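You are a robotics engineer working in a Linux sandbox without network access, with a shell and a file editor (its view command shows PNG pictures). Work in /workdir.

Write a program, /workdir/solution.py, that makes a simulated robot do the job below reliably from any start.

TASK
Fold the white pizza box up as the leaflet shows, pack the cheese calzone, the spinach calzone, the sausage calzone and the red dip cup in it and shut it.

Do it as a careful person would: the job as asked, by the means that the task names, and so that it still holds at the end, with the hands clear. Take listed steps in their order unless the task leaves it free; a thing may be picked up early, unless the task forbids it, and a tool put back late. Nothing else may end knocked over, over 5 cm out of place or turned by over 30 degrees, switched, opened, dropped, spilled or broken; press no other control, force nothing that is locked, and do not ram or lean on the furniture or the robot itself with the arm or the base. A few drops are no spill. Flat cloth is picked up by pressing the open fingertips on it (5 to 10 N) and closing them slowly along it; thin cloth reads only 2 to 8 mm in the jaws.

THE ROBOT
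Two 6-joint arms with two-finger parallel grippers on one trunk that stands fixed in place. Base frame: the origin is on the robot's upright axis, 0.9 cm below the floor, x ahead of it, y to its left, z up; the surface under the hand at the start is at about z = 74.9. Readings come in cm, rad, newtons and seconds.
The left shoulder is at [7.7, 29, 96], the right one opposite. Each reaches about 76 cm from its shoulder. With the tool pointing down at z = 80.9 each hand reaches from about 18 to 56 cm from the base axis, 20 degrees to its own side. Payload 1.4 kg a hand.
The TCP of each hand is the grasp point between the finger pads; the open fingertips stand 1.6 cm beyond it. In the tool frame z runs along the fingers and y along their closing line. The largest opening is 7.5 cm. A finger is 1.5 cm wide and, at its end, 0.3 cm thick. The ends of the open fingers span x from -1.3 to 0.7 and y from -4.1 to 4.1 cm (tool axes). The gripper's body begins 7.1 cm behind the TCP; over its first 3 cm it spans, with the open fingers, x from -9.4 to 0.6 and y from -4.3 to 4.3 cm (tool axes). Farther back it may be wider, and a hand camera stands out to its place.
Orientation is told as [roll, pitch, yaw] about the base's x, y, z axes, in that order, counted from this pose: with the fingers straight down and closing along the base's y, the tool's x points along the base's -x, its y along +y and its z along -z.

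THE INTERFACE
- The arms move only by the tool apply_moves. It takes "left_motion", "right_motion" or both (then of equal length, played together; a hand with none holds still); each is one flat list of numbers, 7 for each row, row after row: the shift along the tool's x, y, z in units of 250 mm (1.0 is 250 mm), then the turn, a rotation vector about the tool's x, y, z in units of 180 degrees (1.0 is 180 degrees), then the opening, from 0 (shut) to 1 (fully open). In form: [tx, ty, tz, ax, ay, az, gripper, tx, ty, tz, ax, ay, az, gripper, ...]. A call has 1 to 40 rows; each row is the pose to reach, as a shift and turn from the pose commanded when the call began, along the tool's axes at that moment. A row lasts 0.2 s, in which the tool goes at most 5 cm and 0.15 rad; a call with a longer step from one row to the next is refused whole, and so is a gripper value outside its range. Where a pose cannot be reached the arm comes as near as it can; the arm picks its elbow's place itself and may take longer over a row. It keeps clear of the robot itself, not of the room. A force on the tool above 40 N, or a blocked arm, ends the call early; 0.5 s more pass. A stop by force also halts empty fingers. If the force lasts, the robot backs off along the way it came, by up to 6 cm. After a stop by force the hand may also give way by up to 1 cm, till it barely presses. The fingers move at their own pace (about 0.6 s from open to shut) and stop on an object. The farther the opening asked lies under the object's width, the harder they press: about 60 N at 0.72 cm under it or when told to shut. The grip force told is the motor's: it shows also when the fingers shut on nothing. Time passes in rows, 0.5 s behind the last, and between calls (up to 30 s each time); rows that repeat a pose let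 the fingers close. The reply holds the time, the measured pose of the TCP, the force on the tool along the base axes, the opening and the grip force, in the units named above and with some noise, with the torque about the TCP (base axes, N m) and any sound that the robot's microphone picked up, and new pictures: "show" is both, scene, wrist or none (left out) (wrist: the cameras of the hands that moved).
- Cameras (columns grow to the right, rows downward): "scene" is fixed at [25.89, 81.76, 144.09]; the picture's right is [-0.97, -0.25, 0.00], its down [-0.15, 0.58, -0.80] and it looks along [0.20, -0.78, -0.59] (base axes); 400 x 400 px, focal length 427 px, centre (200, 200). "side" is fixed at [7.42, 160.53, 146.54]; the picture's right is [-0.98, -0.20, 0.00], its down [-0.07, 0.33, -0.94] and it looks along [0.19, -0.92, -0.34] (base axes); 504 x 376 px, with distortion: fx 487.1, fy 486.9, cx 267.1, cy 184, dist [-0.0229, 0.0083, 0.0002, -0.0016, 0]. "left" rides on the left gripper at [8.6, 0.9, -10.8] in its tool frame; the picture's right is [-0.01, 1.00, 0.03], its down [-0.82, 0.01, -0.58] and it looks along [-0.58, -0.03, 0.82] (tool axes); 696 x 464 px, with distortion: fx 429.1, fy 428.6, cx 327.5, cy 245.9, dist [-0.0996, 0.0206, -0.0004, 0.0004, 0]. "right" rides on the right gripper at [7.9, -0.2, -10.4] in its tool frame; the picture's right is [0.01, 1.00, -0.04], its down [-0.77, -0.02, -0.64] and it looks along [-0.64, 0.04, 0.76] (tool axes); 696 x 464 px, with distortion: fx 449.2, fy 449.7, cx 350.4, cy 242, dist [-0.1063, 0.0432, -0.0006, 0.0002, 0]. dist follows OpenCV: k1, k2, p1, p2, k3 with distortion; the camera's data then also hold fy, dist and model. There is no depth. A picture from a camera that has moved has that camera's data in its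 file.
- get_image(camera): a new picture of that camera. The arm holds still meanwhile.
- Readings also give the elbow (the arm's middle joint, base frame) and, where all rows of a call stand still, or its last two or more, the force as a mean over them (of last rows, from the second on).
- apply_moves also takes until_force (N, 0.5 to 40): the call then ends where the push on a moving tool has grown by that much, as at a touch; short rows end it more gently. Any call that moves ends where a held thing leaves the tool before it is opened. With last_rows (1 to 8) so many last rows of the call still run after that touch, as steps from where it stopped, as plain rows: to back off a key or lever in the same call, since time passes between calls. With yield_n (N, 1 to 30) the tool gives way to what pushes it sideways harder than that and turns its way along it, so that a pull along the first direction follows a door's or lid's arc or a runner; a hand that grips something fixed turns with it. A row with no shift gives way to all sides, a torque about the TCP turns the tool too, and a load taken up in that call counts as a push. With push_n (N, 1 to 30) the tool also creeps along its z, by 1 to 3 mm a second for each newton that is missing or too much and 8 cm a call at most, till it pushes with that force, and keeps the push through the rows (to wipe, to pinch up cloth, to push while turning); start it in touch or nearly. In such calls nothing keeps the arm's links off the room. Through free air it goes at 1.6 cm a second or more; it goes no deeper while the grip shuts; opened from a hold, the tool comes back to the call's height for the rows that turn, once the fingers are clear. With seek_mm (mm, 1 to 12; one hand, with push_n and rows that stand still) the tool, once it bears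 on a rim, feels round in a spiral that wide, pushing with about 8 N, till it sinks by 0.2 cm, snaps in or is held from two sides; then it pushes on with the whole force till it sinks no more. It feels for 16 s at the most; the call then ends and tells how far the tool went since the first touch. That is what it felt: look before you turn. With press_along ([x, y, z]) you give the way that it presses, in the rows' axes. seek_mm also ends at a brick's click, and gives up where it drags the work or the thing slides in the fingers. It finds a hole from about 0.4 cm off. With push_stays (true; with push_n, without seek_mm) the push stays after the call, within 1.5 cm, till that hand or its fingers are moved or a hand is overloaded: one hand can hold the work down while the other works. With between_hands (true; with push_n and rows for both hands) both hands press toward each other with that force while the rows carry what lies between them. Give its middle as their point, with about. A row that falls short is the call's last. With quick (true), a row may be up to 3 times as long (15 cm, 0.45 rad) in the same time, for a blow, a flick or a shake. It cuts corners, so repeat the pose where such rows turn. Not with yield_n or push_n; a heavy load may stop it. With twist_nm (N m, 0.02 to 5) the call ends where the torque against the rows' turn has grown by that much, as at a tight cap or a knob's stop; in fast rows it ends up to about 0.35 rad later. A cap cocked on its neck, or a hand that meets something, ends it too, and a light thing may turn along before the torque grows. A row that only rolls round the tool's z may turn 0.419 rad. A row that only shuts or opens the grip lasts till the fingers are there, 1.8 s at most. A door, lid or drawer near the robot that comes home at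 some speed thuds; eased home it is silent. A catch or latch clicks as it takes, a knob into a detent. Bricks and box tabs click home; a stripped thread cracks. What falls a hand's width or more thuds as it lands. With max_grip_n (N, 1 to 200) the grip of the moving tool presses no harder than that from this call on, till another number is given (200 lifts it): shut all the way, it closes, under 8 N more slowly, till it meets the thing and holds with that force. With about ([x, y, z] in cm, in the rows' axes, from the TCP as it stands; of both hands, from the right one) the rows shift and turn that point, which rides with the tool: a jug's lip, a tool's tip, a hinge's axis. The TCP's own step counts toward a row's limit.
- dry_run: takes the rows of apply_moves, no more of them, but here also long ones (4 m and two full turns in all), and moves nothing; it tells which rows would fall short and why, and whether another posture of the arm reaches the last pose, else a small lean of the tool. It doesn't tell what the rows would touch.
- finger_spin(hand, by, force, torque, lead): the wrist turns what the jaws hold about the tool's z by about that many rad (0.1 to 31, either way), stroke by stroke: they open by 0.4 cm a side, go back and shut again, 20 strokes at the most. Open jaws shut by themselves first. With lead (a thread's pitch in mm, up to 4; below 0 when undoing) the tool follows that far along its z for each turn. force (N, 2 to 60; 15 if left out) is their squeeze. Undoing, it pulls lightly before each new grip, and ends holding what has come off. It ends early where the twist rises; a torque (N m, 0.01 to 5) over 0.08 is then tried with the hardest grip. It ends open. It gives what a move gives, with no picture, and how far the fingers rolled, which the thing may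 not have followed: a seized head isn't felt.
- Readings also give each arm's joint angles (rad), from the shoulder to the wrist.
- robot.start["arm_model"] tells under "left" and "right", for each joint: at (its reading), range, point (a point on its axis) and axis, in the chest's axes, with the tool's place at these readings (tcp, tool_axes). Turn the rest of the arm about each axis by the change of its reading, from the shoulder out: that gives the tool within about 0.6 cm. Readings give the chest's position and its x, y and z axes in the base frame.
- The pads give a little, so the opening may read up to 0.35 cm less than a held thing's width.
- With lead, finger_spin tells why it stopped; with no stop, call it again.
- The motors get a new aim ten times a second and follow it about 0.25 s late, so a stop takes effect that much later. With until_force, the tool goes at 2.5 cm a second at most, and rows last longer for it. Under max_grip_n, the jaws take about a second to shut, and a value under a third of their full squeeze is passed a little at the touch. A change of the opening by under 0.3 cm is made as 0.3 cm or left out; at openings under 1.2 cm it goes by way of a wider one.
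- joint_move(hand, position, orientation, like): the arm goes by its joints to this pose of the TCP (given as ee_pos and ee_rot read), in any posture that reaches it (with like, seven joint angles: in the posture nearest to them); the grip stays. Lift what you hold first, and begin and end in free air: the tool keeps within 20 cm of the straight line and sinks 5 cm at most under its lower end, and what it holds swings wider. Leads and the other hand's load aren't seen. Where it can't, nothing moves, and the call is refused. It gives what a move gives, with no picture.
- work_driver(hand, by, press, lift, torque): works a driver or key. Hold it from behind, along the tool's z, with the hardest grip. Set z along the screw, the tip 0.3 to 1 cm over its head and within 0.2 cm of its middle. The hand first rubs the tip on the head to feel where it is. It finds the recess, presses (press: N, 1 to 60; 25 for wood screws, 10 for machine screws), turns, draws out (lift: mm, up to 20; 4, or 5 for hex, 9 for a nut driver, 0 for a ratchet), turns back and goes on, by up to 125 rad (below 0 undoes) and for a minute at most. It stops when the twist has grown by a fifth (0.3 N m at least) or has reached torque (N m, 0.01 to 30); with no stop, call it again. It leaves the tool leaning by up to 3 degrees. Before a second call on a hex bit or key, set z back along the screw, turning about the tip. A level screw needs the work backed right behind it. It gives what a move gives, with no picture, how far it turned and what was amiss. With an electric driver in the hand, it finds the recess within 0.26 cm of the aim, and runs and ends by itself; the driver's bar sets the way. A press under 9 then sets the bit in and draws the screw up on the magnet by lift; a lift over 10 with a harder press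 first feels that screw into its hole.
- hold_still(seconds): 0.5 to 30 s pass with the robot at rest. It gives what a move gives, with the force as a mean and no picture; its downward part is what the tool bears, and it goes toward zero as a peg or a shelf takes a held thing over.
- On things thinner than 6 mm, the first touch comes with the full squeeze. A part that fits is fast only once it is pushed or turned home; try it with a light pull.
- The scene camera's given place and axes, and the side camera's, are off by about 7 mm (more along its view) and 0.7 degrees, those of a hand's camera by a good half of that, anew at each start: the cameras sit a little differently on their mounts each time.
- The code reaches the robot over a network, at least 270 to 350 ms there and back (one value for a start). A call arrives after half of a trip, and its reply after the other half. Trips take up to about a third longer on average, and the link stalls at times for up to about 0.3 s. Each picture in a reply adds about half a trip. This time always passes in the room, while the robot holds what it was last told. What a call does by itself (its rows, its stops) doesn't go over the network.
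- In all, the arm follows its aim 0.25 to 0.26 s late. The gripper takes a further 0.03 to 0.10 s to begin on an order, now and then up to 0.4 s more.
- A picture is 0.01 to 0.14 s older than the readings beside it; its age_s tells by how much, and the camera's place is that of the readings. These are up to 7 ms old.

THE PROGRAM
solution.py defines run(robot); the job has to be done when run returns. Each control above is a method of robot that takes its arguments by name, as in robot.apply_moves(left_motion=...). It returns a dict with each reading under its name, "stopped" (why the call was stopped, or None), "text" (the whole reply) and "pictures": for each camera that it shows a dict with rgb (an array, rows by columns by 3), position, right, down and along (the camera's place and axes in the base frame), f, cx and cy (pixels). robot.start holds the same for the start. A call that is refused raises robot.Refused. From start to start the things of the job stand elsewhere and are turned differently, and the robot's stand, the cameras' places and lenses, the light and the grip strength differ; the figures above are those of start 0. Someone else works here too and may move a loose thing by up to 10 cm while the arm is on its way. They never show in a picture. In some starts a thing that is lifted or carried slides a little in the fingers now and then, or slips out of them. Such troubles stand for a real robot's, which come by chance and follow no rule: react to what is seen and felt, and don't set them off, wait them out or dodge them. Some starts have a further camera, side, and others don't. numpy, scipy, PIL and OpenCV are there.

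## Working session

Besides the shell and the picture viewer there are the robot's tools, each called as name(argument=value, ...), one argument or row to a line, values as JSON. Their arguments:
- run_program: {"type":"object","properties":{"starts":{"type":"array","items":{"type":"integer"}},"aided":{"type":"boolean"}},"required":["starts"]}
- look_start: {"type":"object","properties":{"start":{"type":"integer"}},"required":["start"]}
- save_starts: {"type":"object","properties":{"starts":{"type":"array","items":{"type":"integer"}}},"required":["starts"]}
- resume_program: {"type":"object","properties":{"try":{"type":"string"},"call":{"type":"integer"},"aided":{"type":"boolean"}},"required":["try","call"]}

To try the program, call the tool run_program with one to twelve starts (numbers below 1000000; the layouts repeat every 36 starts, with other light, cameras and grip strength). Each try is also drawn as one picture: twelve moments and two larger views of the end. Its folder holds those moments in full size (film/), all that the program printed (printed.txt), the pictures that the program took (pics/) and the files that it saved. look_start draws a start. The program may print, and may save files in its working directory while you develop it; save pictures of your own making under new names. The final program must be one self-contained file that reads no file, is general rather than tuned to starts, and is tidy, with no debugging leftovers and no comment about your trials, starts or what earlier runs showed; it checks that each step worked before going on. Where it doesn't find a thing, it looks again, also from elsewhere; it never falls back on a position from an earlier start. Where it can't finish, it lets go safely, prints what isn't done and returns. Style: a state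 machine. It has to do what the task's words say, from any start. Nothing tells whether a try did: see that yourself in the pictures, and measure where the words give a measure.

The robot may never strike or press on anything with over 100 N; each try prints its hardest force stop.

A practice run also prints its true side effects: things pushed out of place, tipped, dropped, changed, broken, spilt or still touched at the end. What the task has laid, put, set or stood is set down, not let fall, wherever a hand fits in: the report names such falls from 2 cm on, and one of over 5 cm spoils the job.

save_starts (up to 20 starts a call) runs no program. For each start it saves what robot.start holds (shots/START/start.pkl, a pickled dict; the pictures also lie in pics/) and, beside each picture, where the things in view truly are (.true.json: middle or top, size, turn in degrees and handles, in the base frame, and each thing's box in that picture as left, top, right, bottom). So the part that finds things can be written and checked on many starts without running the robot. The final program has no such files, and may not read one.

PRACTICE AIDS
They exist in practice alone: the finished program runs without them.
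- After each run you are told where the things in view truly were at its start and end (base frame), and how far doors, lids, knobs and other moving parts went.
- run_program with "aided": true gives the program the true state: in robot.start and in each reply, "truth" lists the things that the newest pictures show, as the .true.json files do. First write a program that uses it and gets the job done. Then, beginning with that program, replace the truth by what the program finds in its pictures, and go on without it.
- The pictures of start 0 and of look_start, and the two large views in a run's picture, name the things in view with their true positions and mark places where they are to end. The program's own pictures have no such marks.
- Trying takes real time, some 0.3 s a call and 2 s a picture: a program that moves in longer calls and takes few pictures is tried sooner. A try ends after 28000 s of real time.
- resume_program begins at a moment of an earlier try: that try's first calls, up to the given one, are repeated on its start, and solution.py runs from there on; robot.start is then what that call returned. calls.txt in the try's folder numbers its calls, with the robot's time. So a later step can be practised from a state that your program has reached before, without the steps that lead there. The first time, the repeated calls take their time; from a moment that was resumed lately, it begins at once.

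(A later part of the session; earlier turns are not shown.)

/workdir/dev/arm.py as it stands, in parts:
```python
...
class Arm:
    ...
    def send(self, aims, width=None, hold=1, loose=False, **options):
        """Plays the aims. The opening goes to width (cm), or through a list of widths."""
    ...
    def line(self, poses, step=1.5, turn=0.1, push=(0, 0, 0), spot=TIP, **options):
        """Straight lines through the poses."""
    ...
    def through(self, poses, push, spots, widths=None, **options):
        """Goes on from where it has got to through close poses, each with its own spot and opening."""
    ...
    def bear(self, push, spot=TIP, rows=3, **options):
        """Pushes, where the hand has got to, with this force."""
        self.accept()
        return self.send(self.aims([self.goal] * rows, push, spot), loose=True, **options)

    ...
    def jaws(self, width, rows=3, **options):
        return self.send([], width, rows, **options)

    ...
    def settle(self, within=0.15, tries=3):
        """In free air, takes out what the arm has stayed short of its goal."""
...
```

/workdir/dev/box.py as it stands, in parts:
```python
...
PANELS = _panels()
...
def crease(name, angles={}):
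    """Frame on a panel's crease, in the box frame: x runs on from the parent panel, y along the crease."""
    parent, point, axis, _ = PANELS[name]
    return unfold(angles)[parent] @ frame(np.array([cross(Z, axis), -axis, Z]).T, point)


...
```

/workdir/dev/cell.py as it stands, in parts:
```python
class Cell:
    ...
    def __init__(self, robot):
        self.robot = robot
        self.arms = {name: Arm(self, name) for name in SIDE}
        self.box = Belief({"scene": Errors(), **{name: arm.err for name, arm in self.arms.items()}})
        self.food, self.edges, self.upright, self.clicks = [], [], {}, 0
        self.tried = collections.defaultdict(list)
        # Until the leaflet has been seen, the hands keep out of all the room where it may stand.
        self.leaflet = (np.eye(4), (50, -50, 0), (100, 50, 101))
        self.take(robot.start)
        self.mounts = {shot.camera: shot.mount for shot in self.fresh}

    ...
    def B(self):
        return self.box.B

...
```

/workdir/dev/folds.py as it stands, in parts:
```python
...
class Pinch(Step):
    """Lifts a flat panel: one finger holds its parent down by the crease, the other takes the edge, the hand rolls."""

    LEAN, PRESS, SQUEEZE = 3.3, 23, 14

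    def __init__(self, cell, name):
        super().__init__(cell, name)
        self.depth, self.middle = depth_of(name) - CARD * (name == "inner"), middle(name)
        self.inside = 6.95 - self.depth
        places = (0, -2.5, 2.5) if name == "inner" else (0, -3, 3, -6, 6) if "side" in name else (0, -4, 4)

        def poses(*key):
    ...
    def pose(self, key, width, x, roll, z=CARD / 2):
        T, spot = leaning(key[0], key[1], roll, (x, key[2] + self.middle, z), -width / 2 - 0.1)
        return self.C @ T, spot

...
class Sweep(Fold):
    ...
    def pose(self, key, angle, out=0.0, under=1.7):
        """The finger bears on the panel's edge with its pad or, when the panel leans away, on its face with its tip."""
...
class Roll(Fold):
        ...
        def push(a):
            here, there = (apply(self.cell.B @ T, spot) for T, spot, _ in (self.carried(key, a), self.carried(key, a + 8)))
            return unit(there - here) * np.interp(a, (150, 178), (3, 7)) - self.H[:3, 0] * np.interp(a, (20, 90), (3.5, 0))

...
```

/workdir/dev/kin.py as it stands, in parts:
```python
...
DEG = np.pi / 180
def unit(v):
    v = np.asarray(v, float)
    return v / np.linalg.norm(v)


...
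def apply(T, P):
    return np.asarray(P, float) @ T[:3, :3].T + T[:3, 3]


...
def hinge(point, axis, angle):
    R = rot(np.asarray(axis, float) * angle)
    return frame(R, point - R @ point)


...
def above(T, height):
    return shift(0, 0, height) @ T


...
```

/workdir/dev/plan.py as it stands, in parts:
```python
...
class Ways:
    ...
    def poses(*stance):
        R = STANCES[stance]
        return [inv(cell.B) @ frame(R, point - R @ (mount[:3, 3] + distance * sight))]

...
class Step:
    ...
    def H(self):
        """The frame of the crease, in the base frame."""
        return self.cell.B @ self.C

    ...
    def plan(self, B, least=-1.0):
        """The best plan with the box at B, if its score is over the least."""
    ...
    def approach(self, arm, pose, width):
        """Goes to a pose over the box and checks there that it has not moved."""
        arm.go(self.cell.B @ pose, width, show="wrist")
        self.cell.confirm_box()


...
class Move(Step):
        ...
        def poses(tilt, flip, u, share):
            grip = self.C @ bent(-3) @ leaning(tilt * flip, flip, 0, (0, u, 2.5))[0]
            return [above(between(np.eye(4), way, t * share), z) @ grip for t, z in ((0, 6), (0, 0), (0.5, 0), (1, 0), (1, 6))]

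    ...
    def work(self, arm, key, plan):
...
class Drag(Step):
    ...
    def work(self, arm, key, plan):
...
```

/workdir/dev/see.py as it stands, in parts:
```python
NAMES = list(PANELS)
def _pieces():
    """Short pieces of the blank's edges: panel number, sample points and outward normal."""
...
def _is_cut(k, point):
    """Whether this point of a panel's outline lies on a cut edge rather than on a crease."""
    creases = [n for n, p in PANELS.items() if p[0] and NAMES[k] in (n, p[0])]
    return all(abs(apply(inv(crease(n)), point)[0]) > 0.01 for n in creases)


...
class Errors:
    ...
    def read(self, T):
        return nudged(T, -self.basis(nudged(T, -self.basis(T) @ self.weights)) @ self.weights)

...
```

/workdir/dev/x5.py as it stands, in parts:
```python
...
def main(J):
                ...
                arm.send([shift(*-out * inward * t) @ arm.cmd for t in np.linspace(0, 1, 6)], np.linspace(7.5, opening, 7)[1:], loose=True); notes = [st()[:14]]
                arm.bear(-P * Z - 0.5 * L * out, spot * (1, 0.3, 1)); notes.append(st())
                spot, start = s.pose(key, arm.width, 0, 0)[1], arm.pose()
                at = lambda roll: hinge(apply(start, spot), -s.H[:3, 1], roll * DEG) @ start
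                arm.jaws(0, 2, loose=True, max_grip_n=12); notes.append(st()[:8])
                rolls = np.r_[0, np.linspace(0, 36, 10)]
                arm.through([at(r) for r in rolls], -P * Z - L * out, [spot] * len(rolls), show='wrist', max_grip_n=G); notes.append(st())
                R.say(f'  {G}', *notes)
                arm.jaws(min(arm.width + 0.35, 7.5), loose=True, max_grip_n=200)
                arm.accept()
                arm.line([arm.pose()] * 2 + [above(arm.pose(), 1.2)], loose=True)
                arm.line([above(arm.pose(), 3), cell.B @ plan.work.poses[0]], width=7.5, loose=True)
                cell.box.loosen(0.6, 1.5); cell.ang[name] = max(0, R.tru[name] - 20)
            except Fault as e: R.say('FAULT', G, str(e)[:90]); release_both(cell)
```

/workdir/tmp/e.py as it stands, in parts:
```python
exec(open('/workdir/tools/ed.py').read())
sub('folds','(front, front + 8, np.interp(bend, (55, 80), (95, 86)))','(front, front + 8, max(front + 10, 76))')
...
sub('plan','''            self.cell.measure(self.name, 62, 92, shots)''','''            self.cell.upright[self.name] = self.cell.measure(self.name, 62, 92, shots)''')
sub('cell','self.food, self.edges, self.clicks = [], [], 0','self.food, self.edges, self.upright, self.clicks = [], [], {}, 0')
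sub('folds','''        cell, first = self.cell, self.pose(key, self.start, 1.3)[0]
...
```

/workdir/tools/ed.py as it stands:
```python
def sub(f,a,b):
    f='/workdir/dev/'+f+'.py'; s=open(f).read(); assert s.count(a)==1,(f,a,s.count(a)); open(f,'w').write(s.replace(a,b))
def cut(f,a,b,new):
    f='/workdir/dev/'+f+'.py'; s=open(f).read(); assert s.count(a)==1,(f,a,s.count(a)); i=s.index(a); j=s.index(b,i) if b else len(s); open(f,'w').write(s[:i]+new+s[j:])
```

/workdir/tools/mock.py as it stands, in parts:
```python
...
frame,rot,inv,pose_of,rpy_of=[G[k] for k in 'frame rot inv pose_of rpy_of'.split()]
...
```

```bash
cd /workdir && cat dev/job.py dev/box.py; cat dev/x3.py dev/x4.py
```

```text
def overview(cell, point, distance):
    """Pictures of a point by both hands in turn."""
    return [shot for arm in cell.arms.values() for shot in view(cell, arm, point, distance)]


def look_round(cell, aside=0.0):
    """Pictures of all of the table that the hands can reach."""
    shots = []
    for arm in cell.arms.values():
        for x, y, distance in ((32, 12, 45), (66, 4, 55), (58, 42, 48), (36, 52, 45)):
            shots += view(cell, arm, np.array([x + aside / 2, (y + aside) * SIDE[arm.name], cell.table]), distance, 7.5)
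        cell.park(arm)
    return shots + [cell.snap("scene")]


def calibrate(cell, arm, shots):
    """Learns the errors of an arm, its camera and its fingers from views of the blank with the hand turned all ways."""
    shots = [s for s in shots if s.camera == arm.name]
    cell.park(arm.other)
    for k, (height, turns) in enumerate(((15, (0, 180)), (11, (90, 270)), (12, (45, 135, 225, 315)),
                                         (5, (0, 180)), (5, (90, 270)))):
        choice = Ways(itertools.product((0, 15), turns, (-8, 12, 20) if k < 3 else (0, 5)),
                      lambda tilt, turn, y: 0.01 * tilt + 0.01 * abs(y - 3),
                      lambda tilt, turn, y: [placed(rot(Y * -tilt * DEG) @ rz(turn * DEG) @ DOWN, np.array([0, y, height]))],
                      7.5).best(cell, arm)
        if choice:
            arm.go(cell.B @ choice.poses[0], 7.5, show="wrist")
            shots += cell.fresh
            cell.confirm_box()
        offset = tool_offset(shots) if k >= 2 else None
        if offset is not None:
            arm.offset = offset
            return


def release(cell, arm):
    """Sets down or lets go what the hand holds and lifts it clear; each move is made as far as it will go."""
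    with contextlib.suppress(Fault):
        if len(arm.burden) and arm.width > 3:
            arm.nudge(-Z * (lowest(moved(arm.pose(), arm.burden)) - cell.table - CARD), 0.8, loose=True)
        arm.bear((0, 0, 0), rows=2)
    arm.burden = arm.burden[:0]
    with contextlib.suppress(Fault):
        arm.jaws(min(7.5, arm.width + 1.5 * (arm.width > 0.08)), max_grip_n=200, loose=True)
    away = unit((arm.pose() - arm.other.pose())[:3, 3] * (1, 1, 0))
    for aside in (0 * away, 3 * away, 3 * X, 3 * Y * SIDE[arm.name]):
        height = lowest(arm.spheres()) - cell.table
        if height < 8:
            with contextlib.suppress(Fault):
                arm.rise(10 - height, aside)


def release_both(cell):
    """Frees the hands, the upper one first, as the lower one may be holding the blank in place."""
    arms = sorted(cell.arms.values(), key=lambda arm: -arm.pose()[2, 3])
    for arm in arms:
        release(cell, arm)
    for arm in arms:
        with contextlib.suppress(cell.robot.Refused):
            arm.resync()


def easiest(steps):
    """The step that is done best where the box lies, and its plan."""
    return max(((step, step.plan(step.cell.B)) for step in steps), key=lambda pair: pair[1].score, default=(None, NO_PLAN))


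class State(enum.Enum):
    SURVEY = "find the box"
    SIDES = "fold the sides up"
    EARS = "fold the ears in"
    FRONT = "roll the front wall over the ears"
    FLAPS = "fold the lid's wings and flap"
    PACK = "pack the food"
    SHUT = "shut the lid"
    CHECK = "check the shut box"
    FIND_FOOD = "look for the food"
    RECOVER = "let go and look again"
    GIVE_UP = "give up"
    DONE = "done"


class Job:
    """The state machine. A visit to a state does one piece of what the measured box still lacks."""

    STAGES = list(State)[:8]
    VISITS = {State.SURVEY: 4, State.SIDES: 28, State.EARS: 28, State.FRONT: 10, State.FLAPS: 32, State.PACK: 28,
              State.SHUT: 16, State.CHECK: 5, State.FIND_FOOD: 12, State.RECOVER: 40, State.GIVE_UP: 1}
    # How far each panel is bent so that it springs back to about upright, and the least angle that will do.
    BENDS = {"side": (160, 74), "front ear": (138, 66), "back ear": (165, 84), "wing": (170, 80), "flap": (153, 68)}

    def __init__(self, robot):
        self.cell = Cell(robot)
        self.first = self.cell.fresh
        self.state = self.stage = State.SURVEY
        self.visits = collections.Counter()
        self.step, self.moves, self.trouble = None, [], "it did not work in several tries"

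    def run(self):
        while self.state is not State.DONE:
            self.state = self.visit(self.state)

    def visit(self, state):
        self.visits[state] += 1
        if state in self.STAGES:
            self.stage, self.step = state, None
        if self.visits[state] > self.VISITS[state]:
            return State.GIVE_UP
        try:
            return getattr(self, state.name.lower())()
        except (Fault, self.cell.robot.Refused) as fault:
            self.trouble = str(fault)
            return State.RECOVER

    def survey(self):
        cell = self.cell
        shots = look_round(cell, 4 * (self.visits[State.SURVEY] - 1))
        middle = sorted(shots[:-1], key=lambda s: abs(s.on_level(s.size / 2, cell.table)[0, 1]))[:4]
        cell.find_box(shots[-1:] + middle + self.first, 26, 180)
        blank = [(T, low - 0.8, high + 0.8) for T, low, high in box_blocks(cell.B, cell.ang).values()]
        shots, self.first = self.first + shots, []
        for arm in (None, *cell.arms.values()):
            if arm:
                calibrate(cell, arm, shots)
            for shot in shots:
                cell.box.place(shot)
            *cell.edges, foot = find_edges([Map(shot, cell.table, blank) for shot in shots], cell.B[:2, 3])
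            cell.leaflet = (above(foot, cell.table), (0, -22, 0), (20, 22, 27))
        cell.watch(shots)
        return State.SIDES

    def find_food(self):
        self.cell.watch(look_round(self.cell, (0, 7, -7)[self.visits[State.FIND_FOOD] % 3]))
        return self.stage

    def lacking(self, *kinds):
        """The next step for each panel of these kinds that does not stand yet."""
        cell, steps = self.cell, []
        for name in PANELS:
            kind = name.rstrip("+-")
            if kind not in kinds:
                continue
            bend = Ear if "ear" in kind else Sweep
            (top, least), tries = self.BENDS[kind], min(len(cell.tried[bend.__name__, name]), 3)
            if cell.ang[name] < 8 and bend is Sweep:
                steps.append(Pinch(cell, name))
            elif cell.ang[name] < least - 5 * max(tries - 1, 0):
                steps.append(bend(cell, name, min(top + 4 * tries, 172)))
        return steps

    def advance(self, steps):
        """Does the easiest of the steps, or the next thing that brings the box to a place where it can be done."""
        cell = self.cell
        if cell.food_missing():
            return State.FIND_FOOD
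        step, plan = easiest(steps)
        station, blockers = best_station(cell, step, plan, 0.2 + 0.15 * len(self.moves))
        if blockers:
            return self.carry([Carry(cell, blockers[0], aside_targets(cell, blockers[0], station))])
        if station is not cell.B:
            step, plan = easiest([Move(cell, wall, station) for wall in handles(cell)])
            if not plan.work:
                step, plan = easiest([Drag(cell, station)])
            if not plan.work:
                raise Fault("the box cannot be moved")
        self.step, self.moves = step, self.moves + [step.name] if isinstance(step, (Move, Drag)) else []
        step.perform(plan)
        return self.stage

    def carry(self, carries):
        self.step = max(carries, key=lambda carry: carry.score)
        if not self.step.choice:
            raise Fault(f"a {self.step.food.kind} is out of reach")
        self.step.perform()
        return self.stage

    def sides(self):
        steps = self.lacking("side")
        return self.advance(steps) if steps else State.EARS

    def leaning_sides(self, low, high):
        """The steps that stand the sides up whose angles lie beyond these bounds."""
        cell = self.cell
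        return [Move(cell, name, cell.B) for name in handles(cell) if not low < cell.ang[name] < high and name not in self.moves]

    def ears(self):
        # The inner wall's edge is lifted first: afterwards the ears would be in the hand's way.
        if apply(unfold(self.cell.ang)["inner"], (0, -21.9, 0))[2] < 0.75:
            return self.advance([Pinch(self.cell, "inner")])
        steps = self.lacking("front ear", "back ear")
        # The ears of a side that leans inward would jam on the base.
        return self.advance(self.leaning_sides(72, 91.5) or steps) if steps else State.FRONT

    def front(self):
        if self.cell.box.latched:
            return State.FLAPS
        # The ears of a side that leans outward stand too high for the inner wall.
        return self.advance(self.leaning_sides(81, 100) or [Roll(self.cell)])

    def flaps(self):
        steps = self.lacking("wing") or self.lacking("flap")
        return self.advance(steps) if steps else State.PACK

    def pack(self):
        cell = self.cell
        if cell.food_missing():
            return State.FIND_FOOD
        loose = [food for food in cell.food if not packed(cell, food)]
        if not loose:
            return State.SHUT
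        carries = [Carry(cell, food, slot_targets(cell, food)) for food in loose]
        if max(carry.score for carry in carries) < 0.3:
            on_lid = [f for f in loose if np.linalg.norm(f.place - apply(cell.B, (0, 23, 0))[:2]) < 8]
            carries += [Carry(cell, food, [(cost + 0.3, T) for cost, T in lid_targets()]) for food in loose if not on_lid]
        return self.carry(carries)

    def shut(self):
        cell = self.cell
        if cell.ang["lid"] > 84:
            return State.CHECK
        return self.advance([ShutLid(cell) if lid_slope(cell) > 2.5 else LiftLid(cell)])

    def check(self):
        cell = self.cell
        cell.box.loosen(1, 2)
        cell.inspect(overview(cell, apply(cell.B, (0, -5, 5)), 36), ["lid"])
        cell.park(*cell.arms.values())
        return State.DONE if cell.ang["lid"] > 84 else State.SHUT

    def recover(self):
        cell = self.cell
        release_both(cell)
        if self.stage is not State.SURVEY:
            shots = overview(cell, apply(cell.B, (0, 5, 0)), 44)
            cell.park(*cell.arms.values())
            scene = cell.snap("scene")
            cell.find_box([scene] + shots, 15, 45)
            cell.inspect(shots, self.step.changes if self.step else [])
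            cell.watch([scene] + shots)
        return self.stage

    def give_up(self):
        try:
            release_both(self.cell)
            self.cell.park(*self.cell.arms.values())
        except (Fault, self.cell.robot.Refused) as fault:
            print(f"The hands could not be drawn clear: {fault}")
        left = ", ".join(stage.value for stage in self.STAGES[self.STAGES.index(self.stage):])
        print(f"Not done: {left}. Last trouble: {self.trouble}.")
        return State.DONE


def run(robot):
    Job(robot).run()
CARD = 0.28


def both(half):
    """An outline that is symmetric in x, from its half at x > 0 (listed by rising y)."""
    return half + [(-x, y) for x, y in half[::-1]]


def _panels():
    """name: (parent, point on the crease, crease axis, outline), all on the flat blank."""
    P = {
        "base": (None, (0, 0), (1, 0), both([(10.16, -10.66), (10.16, 10.66)])),
        "front": ("base", (0, -10.66), (-1, 0), both([(10.3, -15.97), (10.3, -10.66)])),
        "rim": ("front", (0, -15.97), (-1, 0), both([(10.0, -16.65), (10.0, -15.97)])),
        "inner": ("rim", (0, -16.65), (-1, 0), both([(4.0, -21.92), (4.15, -22.2), (7.25, -22.2),
                                                     (7.4, -21.92), (9.7, -21.92), (9.95, -16.65)])),
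        "back": ("base", (0, 10.66), (1, 0), both([(10.16, 10.66), (10.16, 15.96)])),
        "lid": ("back", (0, 15.96), (1, 0), both([(9.7, 15.96), (9.7, 36.26)])),
        "flap": ("lid", (0, 36.26), (1, 0), both([(9.15, 36.26), (7.95, 40.72)])),
    }
    side = [(10.16, -10.32), (15.48, -10.32), (15.48, 10.32), (10.16, 10.32)]
    ear = [(10.45, 10.32), (15.28, 10.32), (15.28, 14.35), (14.25, 16.3), (10.45, 16.3)]
    wing = [(9.7, 16.7), (10.6, 16.85), (11.5, 17.35), (12.4, 18.3), (13.25, 19.6), (14.12, 21.45),
            (14.12, 33.9), (9.7, 35.45)]
    for s, tag in ((1, "+"), (-1, "-")):
        P["side" + tag] = ("base", (10.16 * s, 0), (0, -s), [(x * s, y) for x, y in side][::s])
        P["wing" + tag] = ("lid", (9.7 * s, 0), (0, -s), [(x * s, y) for x, y in wing][::s])
        for e, end in ((1, "back ear"), (-1, "front ear")):
            P[end + tag] = ("side" + tag, (0, 10.32 * e), (e, 0), [(x * s, y * e) for x, y in ear][::s * e])
    return {n: (a, np.r_[p, 0.0], np.r_[d, 0.0], np.array(o)) for n, (a, p, d, o) in P.items()}


PANELS = _panels()
SLOTS = [np.array([(3.8, -10.25), (7.4, -10.25), (7.4, -9.8), (3.8, -9.8)]) - (dx, 0) for dx in (0, 11.2)]


LATCHED = {"front": 89.5, "rim": 86, "inner": 94, "side+": 89, "side-": 89, "front ear+": 90, "front ear-": 90}
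SHUT = {"back": 88, "lid": 90}


def unfold(angles):
    """Pose of each panel (flat blank -> box frame) for these crease angles, in degrees."""
    T = {}
    for name, (parent, point, axis, _) in PANELS.items():
        T[name] = T[parent] @ hinge(point, axis, np.radians(angles.get(name, 0.0))) if parent else np.eye(4)
    return T


def within(outline, P):
    """Which of the points P (.., 2) lie inside the outline."""
    x, y = P[..., 0], P[..., 1]
    hit = np.zeros(x.shape, bool)
    for (ax, ay), (bx, by) in zip(outline, np.roll(outline, -1, 0)):
        if ay != by:
            hit ^= ((ay > y) != (by > y)) & (x < ax + (y - ay) * (bx - ax) / (by - ay))
    return hit


def rim_points(outline, step, inset=0.35):
    """Points along an anticlockwise outline, with their outward normals."""
    P, N = [], []
    for a, b in zip(outline, np.roll(outline, -1, 0)):
        length = np.linalg.norm(b - a)
        if length > 2 * inset:
            t = (b - a) / length
            for s in np.linspace(inset, length - inset, max(1, int(length / step))):
                P.append(a + t * s)
                N.append((t[1], -t[0]))
    return np.array(P), np.array(N)


def crease(name, angles={}):
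    """Frame on a panel's crease, in the box frame: x runs on from the parent panel, y along the crease."""
    parent, point, axis, _ = PANELS[name]
    return unfold(angles)[parent] @ frame(np.array([cross(Z, axis), -axis, Z]).T, point)


def family(name):
    """The panel and all that hang on it."""
    out = [name]
    for n, (parent, *_) in PANELS.items():
        if parent in out:
            out.append(n)
    return out


def guesses(name):
    """The angles at which a crease may be found, with those of the creases that move along with it."""
    if name in family("front"):
        return [LATCHED] + [{"front": front, "rim": 0.25 * bend, "inner": 0.75 * bend}
                            for front in range(0, 60, 14) for bend in (0, 12, 30, 50, 70, 90, 110)]
    if name in SHUT:
        return [SHUT] + [{"back": back, "lid": lid} for back in (0, 6, *range(16, 90, 12))
                         for lid in range(0, back + 1, 11)]
    return [{name: angle} for angle in range(-49 * ("ear" in name), 116, 7)]


def bent(degrees):
    """The turn of a panel about its crease, in the crease's frame."""
    return frame(rot((0, -degrees * DEG, 0)))


def depth_of(name):
    """How far a panel reaches from its crease."""
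    _, point, axis, outline = PANELS[name]
    return ((outline - point[:2]) @ cross(Z, axis)[:2]).max()


def box_blocks(B, angles):
    return {n: (B @ T, np.r_[PANELS[n][3].min(0), -CARD / 2], np.r_[PANELS[n][3].max(0), CARD / 2])
            for n, T in unfold(angles).items()}
MAXFAULT = 3
Job.VISITS.update({State.SIDES: 14, State.EARS: 14, State.FRONT: 6, State.FLAPS: 14, State.PACK: 10, State.SHUT: 6, State.CHECK: 2})
CHEAT = True
CHEAT = True
def main(J):
    cell = J.cell; J.visit(State.SURVEY)
    for name in ('side+', 'side-', 'inner', 'wing-', 'wing+', 'flap'):
        s = J.step = Pinch(cell, name); plan = s.plan(cell.B)
        if plan.score < 0.2 or plan.work.blockers: continue
        R.log[-1]['state'] = dumps(J)
        try: s.perform(plan)
        except Fault as e: R.say('FAULT', e); release_both(cell)
```

```bash
cd /workdir && cat > /tmp/e1.py <<'E'
exec(open('/workdir/tools/ed.py').read())
sub('folds', "LEAN, PRESS, SQUEEZE = 3.3, 23, 14", "LEAN, PRESS, DRAW, SQUEEZE = 3.3, 24, 6.5, 18")
cut('folds', "        cell = self.cell\n        self.approach(arm, plan.work.poses[0], 7.5)\n        T, spot = self.pose(key, 7.5, -self.inside, -self.LEAN)", "        arm.jaws(min(arm.width + 0.35, 7.5), loose=True, max_grip_n=200)", '''        cell = self.cell
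        self.approach(arm, plan.work.poses[0], 7.5)
        T, spot = self.pose(key, 7.5, -self.inside, -self.LEAN)
        T, (out, along) = cell.B @ T, self.H[:3, :2].T
        arm.line(above(T, 2))
        arm.settle(0.2)
        arm.line([above(T, 1), T, above(T, -0.25)], step=0.8)
        # The fingers close while they press lightly, as they would chatter under the full push.
        arm.bear(-6 * Z, spot * (1, 0.3, 1), 2)
        arm.send([arm.cmd] * 6, np.linspace(7.5, self.depth + 1.0, 7)[1:], loose=True)
        arm.bear(-self.PRESS * Z - self.DRAW / 2 * out, spot * (1, 0.3, 1))
        spot, start = self.pose(key, arm.width, 0, 0)[1], arm.pose()
        arm.jaws(0, loose=True, max_grip_n=12)
        rolls = np.r_[0, np.linspace(0, key[3], key[3] // 4 + 1)]
        arm.through([hinge(apply(start, spot), -along, roll * DEG) @ start for roll in rolls],
                    -self.PRESS * Z - self.DRAW * out, [spot] * len(rolls), max_grip_n=self.SQUEEZE)
''')
E
cat tools/ed.py; cat tmp/i1.py; cat tools/ci.py; grep -n "14" tools/mock.py
```

```text
def sub(f,a,b):
    f='/workdir/dev/'+f+'.py'; s=open(f).read(); assert s.count(a)==1,(f,a,s.count(a)); open(f,'w').write(s.replace(a,b))
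def cut(f,a,b,new):
    f='/workdir/dev/'+f+'.py'; s=open(f).read(); assert s.count(a)==1,(f,a,s.count(a)); i=s.index(a); j=s.index(b,i) if b else len(s); open(f,'w').write(s[:i]+new+s[j:])
GLOB='076'
exec(open('/workdir/tools/ci.py').read())
ims=[]
for c in ALL:
    if c['names']!=['flap']: continue
    cell,S=cell_of(c); cell.box.assume()
    ev=[[round(cell.weigh([s],guess={'flap':a})[0]) for a in (0,14,21,28,35,42,49)] for s in S]
    cell.inspect(S,['flap']); print(c['id'],c['tru']['flap'],round(cell.ang['flap']),ev,[(s.T[:3,3]-apply(cell.B,(0,38,0))).round() for s in S])
    if len(ims)<4 and abs(cell.ang['flap']-c['tru']['flap'])>12: ims+=[draw(s,cell.box.fit(s)) for s in S]
sheet(ims,2,scale=0.8)
"""test cases for the measuring: ALL, cell_of(case) -> (cell, shots)"""
import pickle,glob,sys,types,time
for m in 'head kin cam box solid see things arm cell'.split(): exec(open(f'/workdir/dev/{m}.py').read())
def short(n): return n.replace('front ear','fe').replace('back ear','be').replace('side','s').replace('wing','w')
ALL=[]
for f in sorted(glob.glob('/workdir/runs/'+GLOB+'*/cases.pkl')):
    am,C=pickle.load(open(f,'rb'))
    for c in C: c['am']=am; c['id']=f.split('/')[-2].replace('_start','.')[1:]+':'+str(c['n'])
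    ALL+=C
def cell_of(case):
    c=Cell.__new__(Cell); E={'scene':Errors(),**{h:Errors(Chain(h,case['am'][h])) for h in SIDE}}
    for n in E: E[n].weights=case['weights'][n].copy()
    c.box=Belief(E); c.box.__dict__.update(copy.deepcopy(case['box'])); S=[]; c.edges=case['edges']; c.leaflet=case['leaflet']
    c.food=[Food.__new__(Food) for _ in case['food']]
    for f,v in zip(c.food,case['food']): f.__dict__.update(v)
    for d in case['shots']:
        s=Shot.__new__(Shot); s.__dict__.update(copy.deepcopy(d)); s.rgb=cv2.imdecode(d['png'],1)[:,:,::-1].copy(); s.hidden=cv2.imdecode(d['hidden'],0).astype(np.float32)
        s.grey=cv2.cvtColor(s.rgb,cv2.COLOR_RGB2GRAY).astype(np.float32); s.light=np.log(cv2.GaussianBlur(s.grey,(0,0),0.7)+40); s.warmth=np.log(cv2.GaussianBlur(s.rgb+np.float32(30),(0,0),0.7))@np.float32([1,0,-1]); S.append(s)
    c.fresh=S; return c,S
def find(i,k=0): return [c for c in ALL if c['id']==i][k]
def draw(shot,fit):
    im=shot.rgb[:,:,::-1].copy()
    if fit:
      for uv,p in zip(fit['seen'].uv,fit['picks']):
        for q in uv[::2]: cv2.circle(im,tuple(int(round(v)) for v in q),1,(0,200,0) if p else (0,0,255),-1)
    return im
def sheet(ims,cols,name='/workdir/tmp/a.png',w=696,h=464,scale=1):
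    ims=[cv2.copyMakeBorder(i,0,h-i.shape[0],0,w-i.shape[1],0) for i in ims]; ims+=[ims[0]*0]*(-len(ims)%cols)
    cv2.imwrite(name,cv2.resize(np.vstack([np.hstack(ims[k:k+cols]) for k in range(0,len(ims),cols)]),None,fx=scale,fy=scale,interpolation=cv2.INTER_AREA))
def zoom(im,shot,B):
    if shot.camera!='scene': return im
    u,v=shot.project(apply(B,(0,3,0))); M=np.array([[2.6,0,348-2.6*u],[0,2.6,232-2.6*v]]); return cv2.warpAffine(im,M,(696,464),flags=cv2.INTER_CUBIC)
53:            if 'max_grip_n' in kw: s.held[h]={4:4.7,14:5.8,20:.9,6:1.0,200:0}.get(kw['max_grip_n'],.28)
```

```bash
cd /workdir && cat >> /tmp/e1.py <<'E'
sub('folds', '''        rolls = np.r_[0, np.linspace(0, key[3], key[3] // 4 + 1)]
        arm.through([hinge(apply(start, spot), -along, roll * DEG) @ start for roll in rolls],
                    -self.PRESS * Z - self.DRAW * out, [spot] * len(rolls), max_grip_n=self.SQUEEZE)
''', '''        if arm.width > self.depth - 0.8:
            rolls = np.r_[0, np.linspace(0, key[3], key[3] // 4 + 1)]
            arm.through([hinge(apply(start, spot), -along, roll * DEG) @ start for roll in rolls],
                        -self.PRESS * Z - self.DRAW * out, [spot] * len(rolls), max_grip_n=self.SQUEEZE)
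''')
cut('see', 'def _is_cut(k, point):', 'def panel_poses', '''def _partner(k, point):
    """Number of the panel that joins this one at a point of its outline, or its own on a cut edge."""
    for name, (parent, *_) in PANELS.items():
        if parent and NAMES[k] in (name, parent) and abs(apply(inv(crease(name)), point)[0]) < 0.01:
            return NAMES.index(name) + NAMES.index(parent) - k
    return k


OWNER, EDGE, OUTWARD = _pieces()
PARTNER = np.array([_partner(k, piece[3]) for k, piece in zip(OWNER, EDGE)])
CUT = PARTNER == OWNER


''')
sub('see', "        self.bright = ((behind", "        self.joint = (~CUT & (behind == PARTNER[:, None]).any(1))[keep]\n        self.bright = ((behind")
sub('see', '''    return dict(move=x[:6]''', '''    # A crease between two faces in sight shows at any angle, so it is no evidence for one.
    evidence -= due @ ~picks + seen.joint @ np.array(each)
    return dict(move=x[:6]''')
sub('see', "evidence=evidence - due @ ~picks, share", "evidence=evidence, share")
sub('plan', "        point = 0.75 * apply(T, (low + high) / 2) + 0.25 * cell.B[:3, 3]\n", "        point = apply(T, (low + high) / 2)\n        point += 3 * unit(cell.B[:3, 3] - point)\n")
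E
python3 /tmp/e1.py && sed -i 's/{4:4.7,14:5.8,/{4:4.7,12:5.8,18:5.8,/' tools/mock.py && time python3 tmp/i1.py; ls runs/*/cases.pkl | cut -d/ -f2 | cut -c1-3 | sort | uniq -c
```

```text
76.11:78 18.7 21 [[134, 160, 157, 156, 156, 151, 144], [224, 229, 230, 231, 222, 212, 208]] [array([ 1.,  0., 35.]), array([  0., -12.,  29.])]
76.13:91 19.4 26 [[135, 154, 153, 151, 143, 143, 142], [212, 209, 210, 220, 205, 196, 196]] [array([-2., 18., 35.]), array([-2., -8., 32.])]
76.15:74 18.7 18 [[81, 112, 113, 111, 107, 99, 99], [106, 140, 140, 138, 134, 110, 110]] [array([-20.,  10.,  33.]), array([-27.,  26.,  22.])]
76.22:91 21.6 22 [[66, 89, 91, 91, 89, 85, 75], [75, 102, 103, 103, 100, 94, 83]] [array([ 0.,  2., 36.]), array([ 1., -5., 33.])]
76.26:62 2.5 1 [[167, 167, 150, 148, 152, 152, 153], [124, 118, 113, 96, 96, 94, 94]] [array([-10.,  16.,  35.]), array([-23.,  20.,  30.])]
76.29:77 21.8 28 [[67, 84, 87, 88, 75, 73, 70], [197, 202, 202, 197, 189, 188, 186]] [array([-3., 14., 36.]), array([-7., -9., 32.])]
76.3:90 19.4 16 [[106, 120, 115, 115, 103, 101, 97], [209, 209, 208, 213, 210, 202, 198]] [array([-1., 12., 37.]), array([-6., -6., 33.])]
76.4:62 19.2 20 [[172, 178, 178, 178, 174, 173, 171], [212, 218, 223, 221, 218, 218, 187]] [array([-13.,   6.,  34.]), array([ -7., -13.,  29.])]
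76.5:76 19.6 28 [[84, 94, 96, 96, 94, 82, 80], [195, 197, 197, 202, 192, 177, 177]] [array([-1.,  6., 37.]), array([ -0., -14.,  29.])]
76.7:92 20.2 22 [[185, 207, 206, 207, 194, 193, 191], [225, 246, 247, 247, 244, 239, 217]] [array([-1., 15., 36.]), array([-2., -9., 32.])]
     12 076
      4 077
      4 078
      5 079
      4 080Traceback (most recent call last):
  File "/workdir/tmp/i1.py", line 10, in <module>
    sheet(ims,2,scale=0.8)
    ~~~~~^^^^^^^^^^^^^^^^^
  File "<string>", line 28, in sheet
IndexError: list index out of range

real	0m20.715s
user	0m20.948s
sys	0m0.187s
```

```bash
cd /workdir && python3 - <<'E'
exec(open('/workdir/tools/ed.py').read())
sub('cell', "self.food, self.edges, self.upright, self.clicks = [], [], {}, 0", "self.food, self.edges, self.clicks = [], [], 0")
E
grep -n "\.upright" dev/*.py tools/*.py; cat dev/lid.py dev/pack.py; ./mk x3 && timeout 500 python3 tools/mock.py 1 5 2>&1 | tail -5 | cut -c1-600
```

```text
def lid_slope(cell):
    """The direction in which the lid's far edge lies from the back crease."""
    return cell.ang["back"] + 0.79 * cell.ang["lid"]


class LidStep(Step):
    """Work on the lid, while the other hand holds the base down between the food."""

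    STATION = (40, 7, 178)

    def __init__(self, cell):
        super().__init__(cell, "lid")
        self.C = crease("back")
        food = moved(inv(cell.B), np.vstack([f.spheres(cell.table) for f in cell.food]))
        spots = np.array([[(x, y, CARD / 2, 0)] for x in np.arange(-6, 6.1, 0.5) for y in np.arange(-3, 1.1, 0.5)])
        self.spot = apply(inv(crease("front")), spots[gap_between(spots, food).argmax(), 0, :3])
        self.helps = Ways(itertools.product(range(-30, 31, 10), (1, -1)), lambda fore, flip: 0.005 * abs(fore),
                          self.helping, 0, family("back"), 0.2)

    def helping(self, fore, flip):
        return [crease("front") @ leaning(fore, flip, -18, self.spot + z * Z)[0] for z in (0, 7)]

    def hold(self, choice):
        self.approach(choice.arm, choice.poses[-1], 0)
        T = self.cell.B @ choice.poses[-2]
        choice.arm.line(above(T, 3.5))
        choice.arm.settle(0.3)
        press(choice.arm, T, 14)


class LiftLid(LidStep):
    """Lifts the lid and the back wall by a wing, so that they stay high enough for a finger to get under them."""

    def __init__(self, cell):
        super().__init__(cell)
        self.ways = Ways(itertools.product((1, -1), (29, 26), (1, -1), (-20, 0), (0, 10, 20)),
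                         lambda wing, y, flip, first, last: 0.02 * (29 - y) + 0.005 * (first - last + 40),
                         lambda *key: [above(self.pose(key, 0), 5)] + [self.pose(key, t) for t in (0, 0.5, 1)], 3.5, PANELS)

    def pose(self, key, share):
        name = "wing+" if key[0] > 0 else "wing-"
        place = apply(unfold({"back": share * (50 + key[4] / 2), name: 92})[name], (12.1 * key[0], key[1], 0))
        lean = np.interp(share, (0, 1), key[3:])
        return aim(place, (0, np.tan(lean * DEG), -1), (0, key[2], 0), np.array([0, 0, 0.8]))

    def work(self, arm, key, plan):
        cell = self.cell
        self.approach(arm, plan.work.poses[0], 3.5)
        arm.line(cell.B @ self.pose(key, 0), step=1)
        arm.settle(0.3)
        arm.jaws(0, 6, max_grip_n=8)
        if arm.width < 0.08:
            raise Fault("the wing is not between the fingers")
        for a, b in ((0, 1), (1, 0.5)):
            arm.line([cell.B @ self.pose(key, t) for t in np.linspace(a, b, 10)[1:]], step=2.5, loose=True)
        arm.jaws(3.5, max_grip_n=200)
        arm.rise(0, -6 * arm.pose()[:3, 2])
        cell.ang["back"] = 16


class ShutLid(LidStep):
    """Swings the lid over with shut fingers, tucks its flap in with the other hand and presses it home.

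    The hand's path is told by the lid's slope, the sum of the two creases' angles.
    """

    def __init__(self, cell):
        slope = lid_slope(cell)
        self.start = start = min(slope / 0.93, 135) - 15 * (slope > 45)
        super().__init__(cell)

        def poses(*key):
            return ([above(self.pose(key, start, 3), z) for z in (7, 0)]
                    + [self.pose(key, a) for a in (60, 100, 140, 183) if a > start])

        self.ways = Ways(itertools.product(range(-30, 31, 10), (1, -1), (-4, 0, 4), (13, 11.5, 10)),
                         lambda fore, flip, u, reach: 0.004 * abs(fore) + 0.02 * abs(u) + 0.03 * (13 - reach),
                         poses, 0, PANELS)

    def helping(self, fore, flip):
        return ([self.tucking((fore, flip), *place) for place in ((1.5, 5.8), (-4, 7.5))]
                + super().helping(fore, flip) * (self.start < 100))

    def tucking(self, key, depth, height):
        return crease("front") @ leaning(*key, -40, (-depth, 0, height))[0]

    def pose(self, key, angle, out=0.0):
        lean, back = np.interp(angle, (100, 180), (40, 15)), min(0.66 * angle, 90)
        P, reach = bent(back) @ shift(5.3, 0, 0) @ bent(angle - back), np.interp(angle, (70, 110), (15.8, key[3]))
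        p = apply(P, (reach, 0, -0.3))
        if angle < 95 - lean:
            edge, along = apply(P, (20.3, 0, -0.3)), bent(95 - lean)[:3, 0]
            p = edge - along * min(20.3 - reach, edge[2] / along[2] - np.clip(edge[2] - 1.5, 0, 1))
        return self.C @ leaning(key[0], key[1], -lean, p + (out, key[2], 0))[0]

    def follow(self, arm, key, start, end, step=2.5, force=0.0):
        angles = np.linspace(start, end, int(abs(end - start) / 5) + 2)[1:]
        arm.accept()
        arm.line([self.cell.B @ self.pose(key, a) for a in angles], step, push=-force * Z)

    def hold(self, choice):
        if self.start < 100:
            super().hold(choice)

    def work(self, arm, key, plan):
        cell, helper = self.cell, arm.other
        self.approach(arm, plan.work.poses[0], 0)
        self.get_under(arm, key)
        if self.start < 100:
            self.follow(arm, key, self.start, 105)
            helper.rise(0, -9 * helper.pose()[:3, 2])
            cell.ang.update(back=80, lid=25)
        helper.go(cell.B @ plan.help.poses[1], 0)
        helper.settle(0.3)
        self.follow(arm, key, max(self.start, 105), 166)
        cell.ang.update(back=90, lid=74)
        self.tuck(arm, key, plan.help.key)
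        for angle in (177, 180, 183):
            self.follow(arm, key, angle - 3, angle, 0.4, 4)
        arm.bear(-15 * Z)
        self.follow(arm, key, 180, 135)
        cell.box.loosen(1, 2)

    def get_under(self, arm, key):
        """Brings the fingertips under the lid's far edge, along the table if that is low."""
        cell, out = self.cell, self.H[:3, 0]
        T = cell.B @ self.pose(key, self.start, 3)
        tip = apply(T, corner(T[:3, :3]))
        on_table = tip[2] < cell.table + 0.6 and cell.inland(tip) > 1
        arm.line(above(T, 2 * on_table))
        arm.settle(0.3)
        if on_table:
            touch_down(arm, above(T, cell.table - tip[2]), TIP)
        arm.nudge(-3 * out, 0.5, push=-(3 * out + Z) * on_table)

    def tuck(self, arm, key, grip):
        """The other hand pushes the flap in over the front wall and goes down with it."""
        helper, B = arm.other, self.cell.B
        for height, start, end in ((7.5, 166, 168), (6.6, 168, 172), (5.8, 172, 175)):
            helper.line(B @ self.tucking(grip, 1.3, height), step=0.5, push=4 * B[:3, 1])
            self.follow(arm, key, start, end, 0.4, 4 * (end > 170))
        helper.line([B @ self.tucking(grip, depth, 6.6) for depth in (0, -4)])
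# Places in the box (x, y, turn). At each, the inner finger comes down beside the end of the one before it.
SLOTS = [(-3.1, -5.0, 0), (5.1, -3.1, 90), (3.1, 5.5, 180), (-5.1, 3.3, 270)]


@functools.cache
def grasps(kind):
    """Poses of the hand in the frame of a piece of food, with their costs."""
    if kind == "cup":
        choices = itertools.product(range(0, 360, 20), [0], range(-45, 41, 5), (0, -5, 5), [0])
    else:
        choices = itertools.product((0, 180), (0, -12, 12, -24, 24), range(-45, 41, 5), (0, -5, 5), (0, -1.5, 1.5))
    out, hand = {}, hand_spheres(7.5)
    for turn, skew, tilt, cant, along in choices:
        R = rz((turn + skew) * DEG) @ rot(X * cant * DEG) @ rot(Y * tilt * DEG) @ DOWN
        low = hand[:, :3] @ R[2] - hand[:, 3]
        if low[hand[:, 2] < -2.5].min() > low.min() + 0.4:
            T = frame(R, (along - 0.9 * R[0, 2], -0.9 * R[1, 2], 0.3 - low.min()))
            out[turn, skew, tilt, cant, along] = T, 0.012 * abs(skew) + 0.004 * abs(tilt) + 0.05 * abs(cant) + 0.1 * abs(along)
    return out


def slot_of(cell, food):
    """The nearest place in the box, and how far off it the food lies."""
    off = np.linalg.norm(np.array(SLOTS)[:, :2] - apply(inv(cell.B), np.r_[food.place, 0])[:2], axis=1)
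    return off.argmin(), off.min()


def packed(cell, food):
    """Whether a piece of food lies in the box, clear of where the lid's wings and flap come down."""
    S = moved(inv(cell.B), food.spheres(0))
    return (np.abs(S[:, :2] - (0, 0.3)).max(1) + S[:, 3]).max() < 9.4


def slot_targets(cell, food):
    """The free places in the box, as (cost, pose in the box frame)."""
    taken = {slot_of(cell, f)[0] for f in cell.food if f is not food and in_box(cell, f)}
    if food.kind == "cup":
        return [(0, level(*slot, CARD / 2) @ level(-2, 0, turn))
                for k, slot in enumerate(SLOTS) if k not in taken for turn in range(0, 360, 30)]
    return [((0.1 + 0.15 * flipped) * ((k + 1) % 4 not in taken), level(*slot, CARD / 2) @ level(0, 0, 180 * flipped))
            for k, slot in enumerate(SLOTS) if k not in taken for flipped in (0, 1)]


def lid_targets():
    """Places on the open lid, where food can be taken up again with another grasp or by the other hand."""
    return [(0.001 * abs(turn % 180 - 90), level(0, y, turn, CARD / 2)) for y in (21, 25) for turn in range(0, 360, 30)]


def aside_targets(cell, food, station):
    """Free places on the table, out of the way of the box as it goes to a station and is worked on there."""
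    swept = moved(np.array([between(cell.B, station, t) for t in (0, 0.5, 1)]), outline_spheres({})).reshape(-1, 4)
    others = np.vstack([f.spheres(cell.table) for f in cell.food if f is not food] + [swept[:1]])
    poses = np.array([level(x, y, turn, cell.table) for x in range(24, 60, 3) for y in range(-51, 61, 3)
                      for turn in range(0, 180, 30) if np.hypot(*food.place - (x, y)) < 45])
    S = moved(poses, BODY[food.kind][::2])
    on_blank = Blocks(list(box_blocks(station, {}).values()) + list(box_blocks(cell.B, {}).values())).gap(S)
    free = np.min([on_blank - 3, gap_between(S, swept) - 2, gap_between(S, others) - 3,
                   Blocks([cell.leaflet]).gap(S) - 8, cell.inland(S[..., :3]).min(1) - 4], 0)
    reach = np.min([np.linalg.norm(poses[:, :2, 3] - arm.chain.base[:2], axis=1) for arm in cell.arms.values()], 0)
    cost = 0.04 * np.maximum(8 - on_blank, 0) + 0.03 * np.maximum(np.abs(reach - 37) - 7, 0)
    cost += 0.002 * np.linalg.norm(poses[:, :2, 3] - food.place, axis=1)
    return [(cost[k], inv(cell.B) @ poses[k] @ level(0, 0, turn))
            for k in [k for k in np.argsort(cost) if free[k] > 0][:90] for turn in (0, 180)]


class Carry:
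    """Takes a piece of food to the best of some targets, each given as (cost, pose in the box frame)."""

    LOOK = shift(3, 0, -9)
    changes = ()

    def __init__(self, cell, food, targets):
        self.cell, self.food, self.targets = cell, food, targets
        self.tried = cell.tried[food]
        self.score, self.choice = -9.0, None
        self.plan(cell.arms.values())

    def plan(self, arms):
        cell, table, self.score, self.choice = copy.copy(self.cell), grasps(self.food.kind), -9.0, None
        cell.food = [f for f in cell.food if f is not self.food]
        source = inv(cell.B) @ self.food.pose(cell.table)
        picks = Ways(table, lambda *key: table[key][1],
                     lambda *key: [source @ T for T in (table[key][0] @ self.LOOK, table[key][0], above(table[key][0], 8))],
                     7.5, margin=-0.5 if in_box(cell, self.food) else 0.3)
        for arm in arms if self.targets else ():
            found = {pick.key: pick for pick in picks.rank(cell, arm, cell.B, self.tried) if not pick.blockers}
            found = dict(itertools.islice(found.items(), 2000 // len(self.targets) + 1))
            puts = found and Ways([(*key, n) for key in found for n in range(len(self.targets))],
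                                  lambda *key: 1 - found[key[:-1]].score + self.targets[key[-1]][0],
                                  lambda *key: [above(self.targets[key[-1]][1], z) @ table[key[:-1]][0] for z in (8, 0)],
                                  6, margin=-1).rank(cell, arm, cell.B)
            if puts and puts[0].score > self.score:
                self.score, self.choice = puts[0].score, puts[0]

    def perform(self):
        cell, food, arm = self.cell, self.food, self.choice.arm
        cell.park(arm.other)
        grasp, expected = grasps(food.kind)[self.choice.key[:-1]][0], food.pose(cell.table)
        arm.go(expected @ grasp @ self.LOOK, 7.5, show="wrist")
        food.doubt += 1
        cell.watch()
        if food.kind == "cup":
            food.yaw = yaw_of(expected)
        distance, angle = apart(food.pose(cell.table), expected)
        if food in cell.food and distance < 2 and angle < 0.2:
            self.tried.append((arm.name, self.choice.key[:-1]))
            self.put(arm, self.pick(arm, grasp))

    def pick(self, arm, grasp):
        """Takes the food low down with a light grip; gives the hand's pose in the food's frame."""
        cell, food = self.cell, self.food
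        T = food.pose(cell.table) @ grasp
        arm.line(above(T, 3.2))
        arm.settle(0.2)
        arm.line(above(T, 0.3), step=0.8)
        arm.settle(0.2)
        touch_down(arm, T, TIP)
        floor = lowest(moved(arm.pose(), finger_spheres(7.5))) + 0.1
        arm.line(food.pose(floor) @ grasp)
        arm.jaws(0, 8, max_grip_n=4)
        if not 3.2 < arm.width < 6.3:
            raise Fault(f"the {food.kind} is not between the fingers")
        held = inv(food.pose(floor)) @ arm.pose()
        held[:2, 3] += held[:2, 1] * ((grasp - held)[:2, 3] @ held[:2, 1])
        cell.food.remove(food)
        arm.burden = moved(inv(held), BODY[food.kind])
        arm.line(above(T, 8), step=1)
        return held

    def put(self, arm, held):
        cell, food, target = self.cell, self.food, self.targets[self.choice.key[-1]][1]
        arm.go(cell.B @ above(target, 8) @ held)
        arm.settle(0.4)
        arm.line(cell.B @ target @ held, step=0.8)
        arm.settle(0.3, 2)
        arm.jaws(min(7.5, arm.width + 1.2), max_grip_n=200, loose=True)
        food.put(arm.pose() @ inv(held))
        cell.food.append(food)
        arm.burden = arm.burden[:0]
        self.tried.clear()
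        arm.rise(9, show="wrist")
        cell.watch()
1 [471] END CHECK faults 0 cpu 23 moves 3 carries 6
5 [487] END CHECK faults 0 cpu 31 moves 5 carries 6
```

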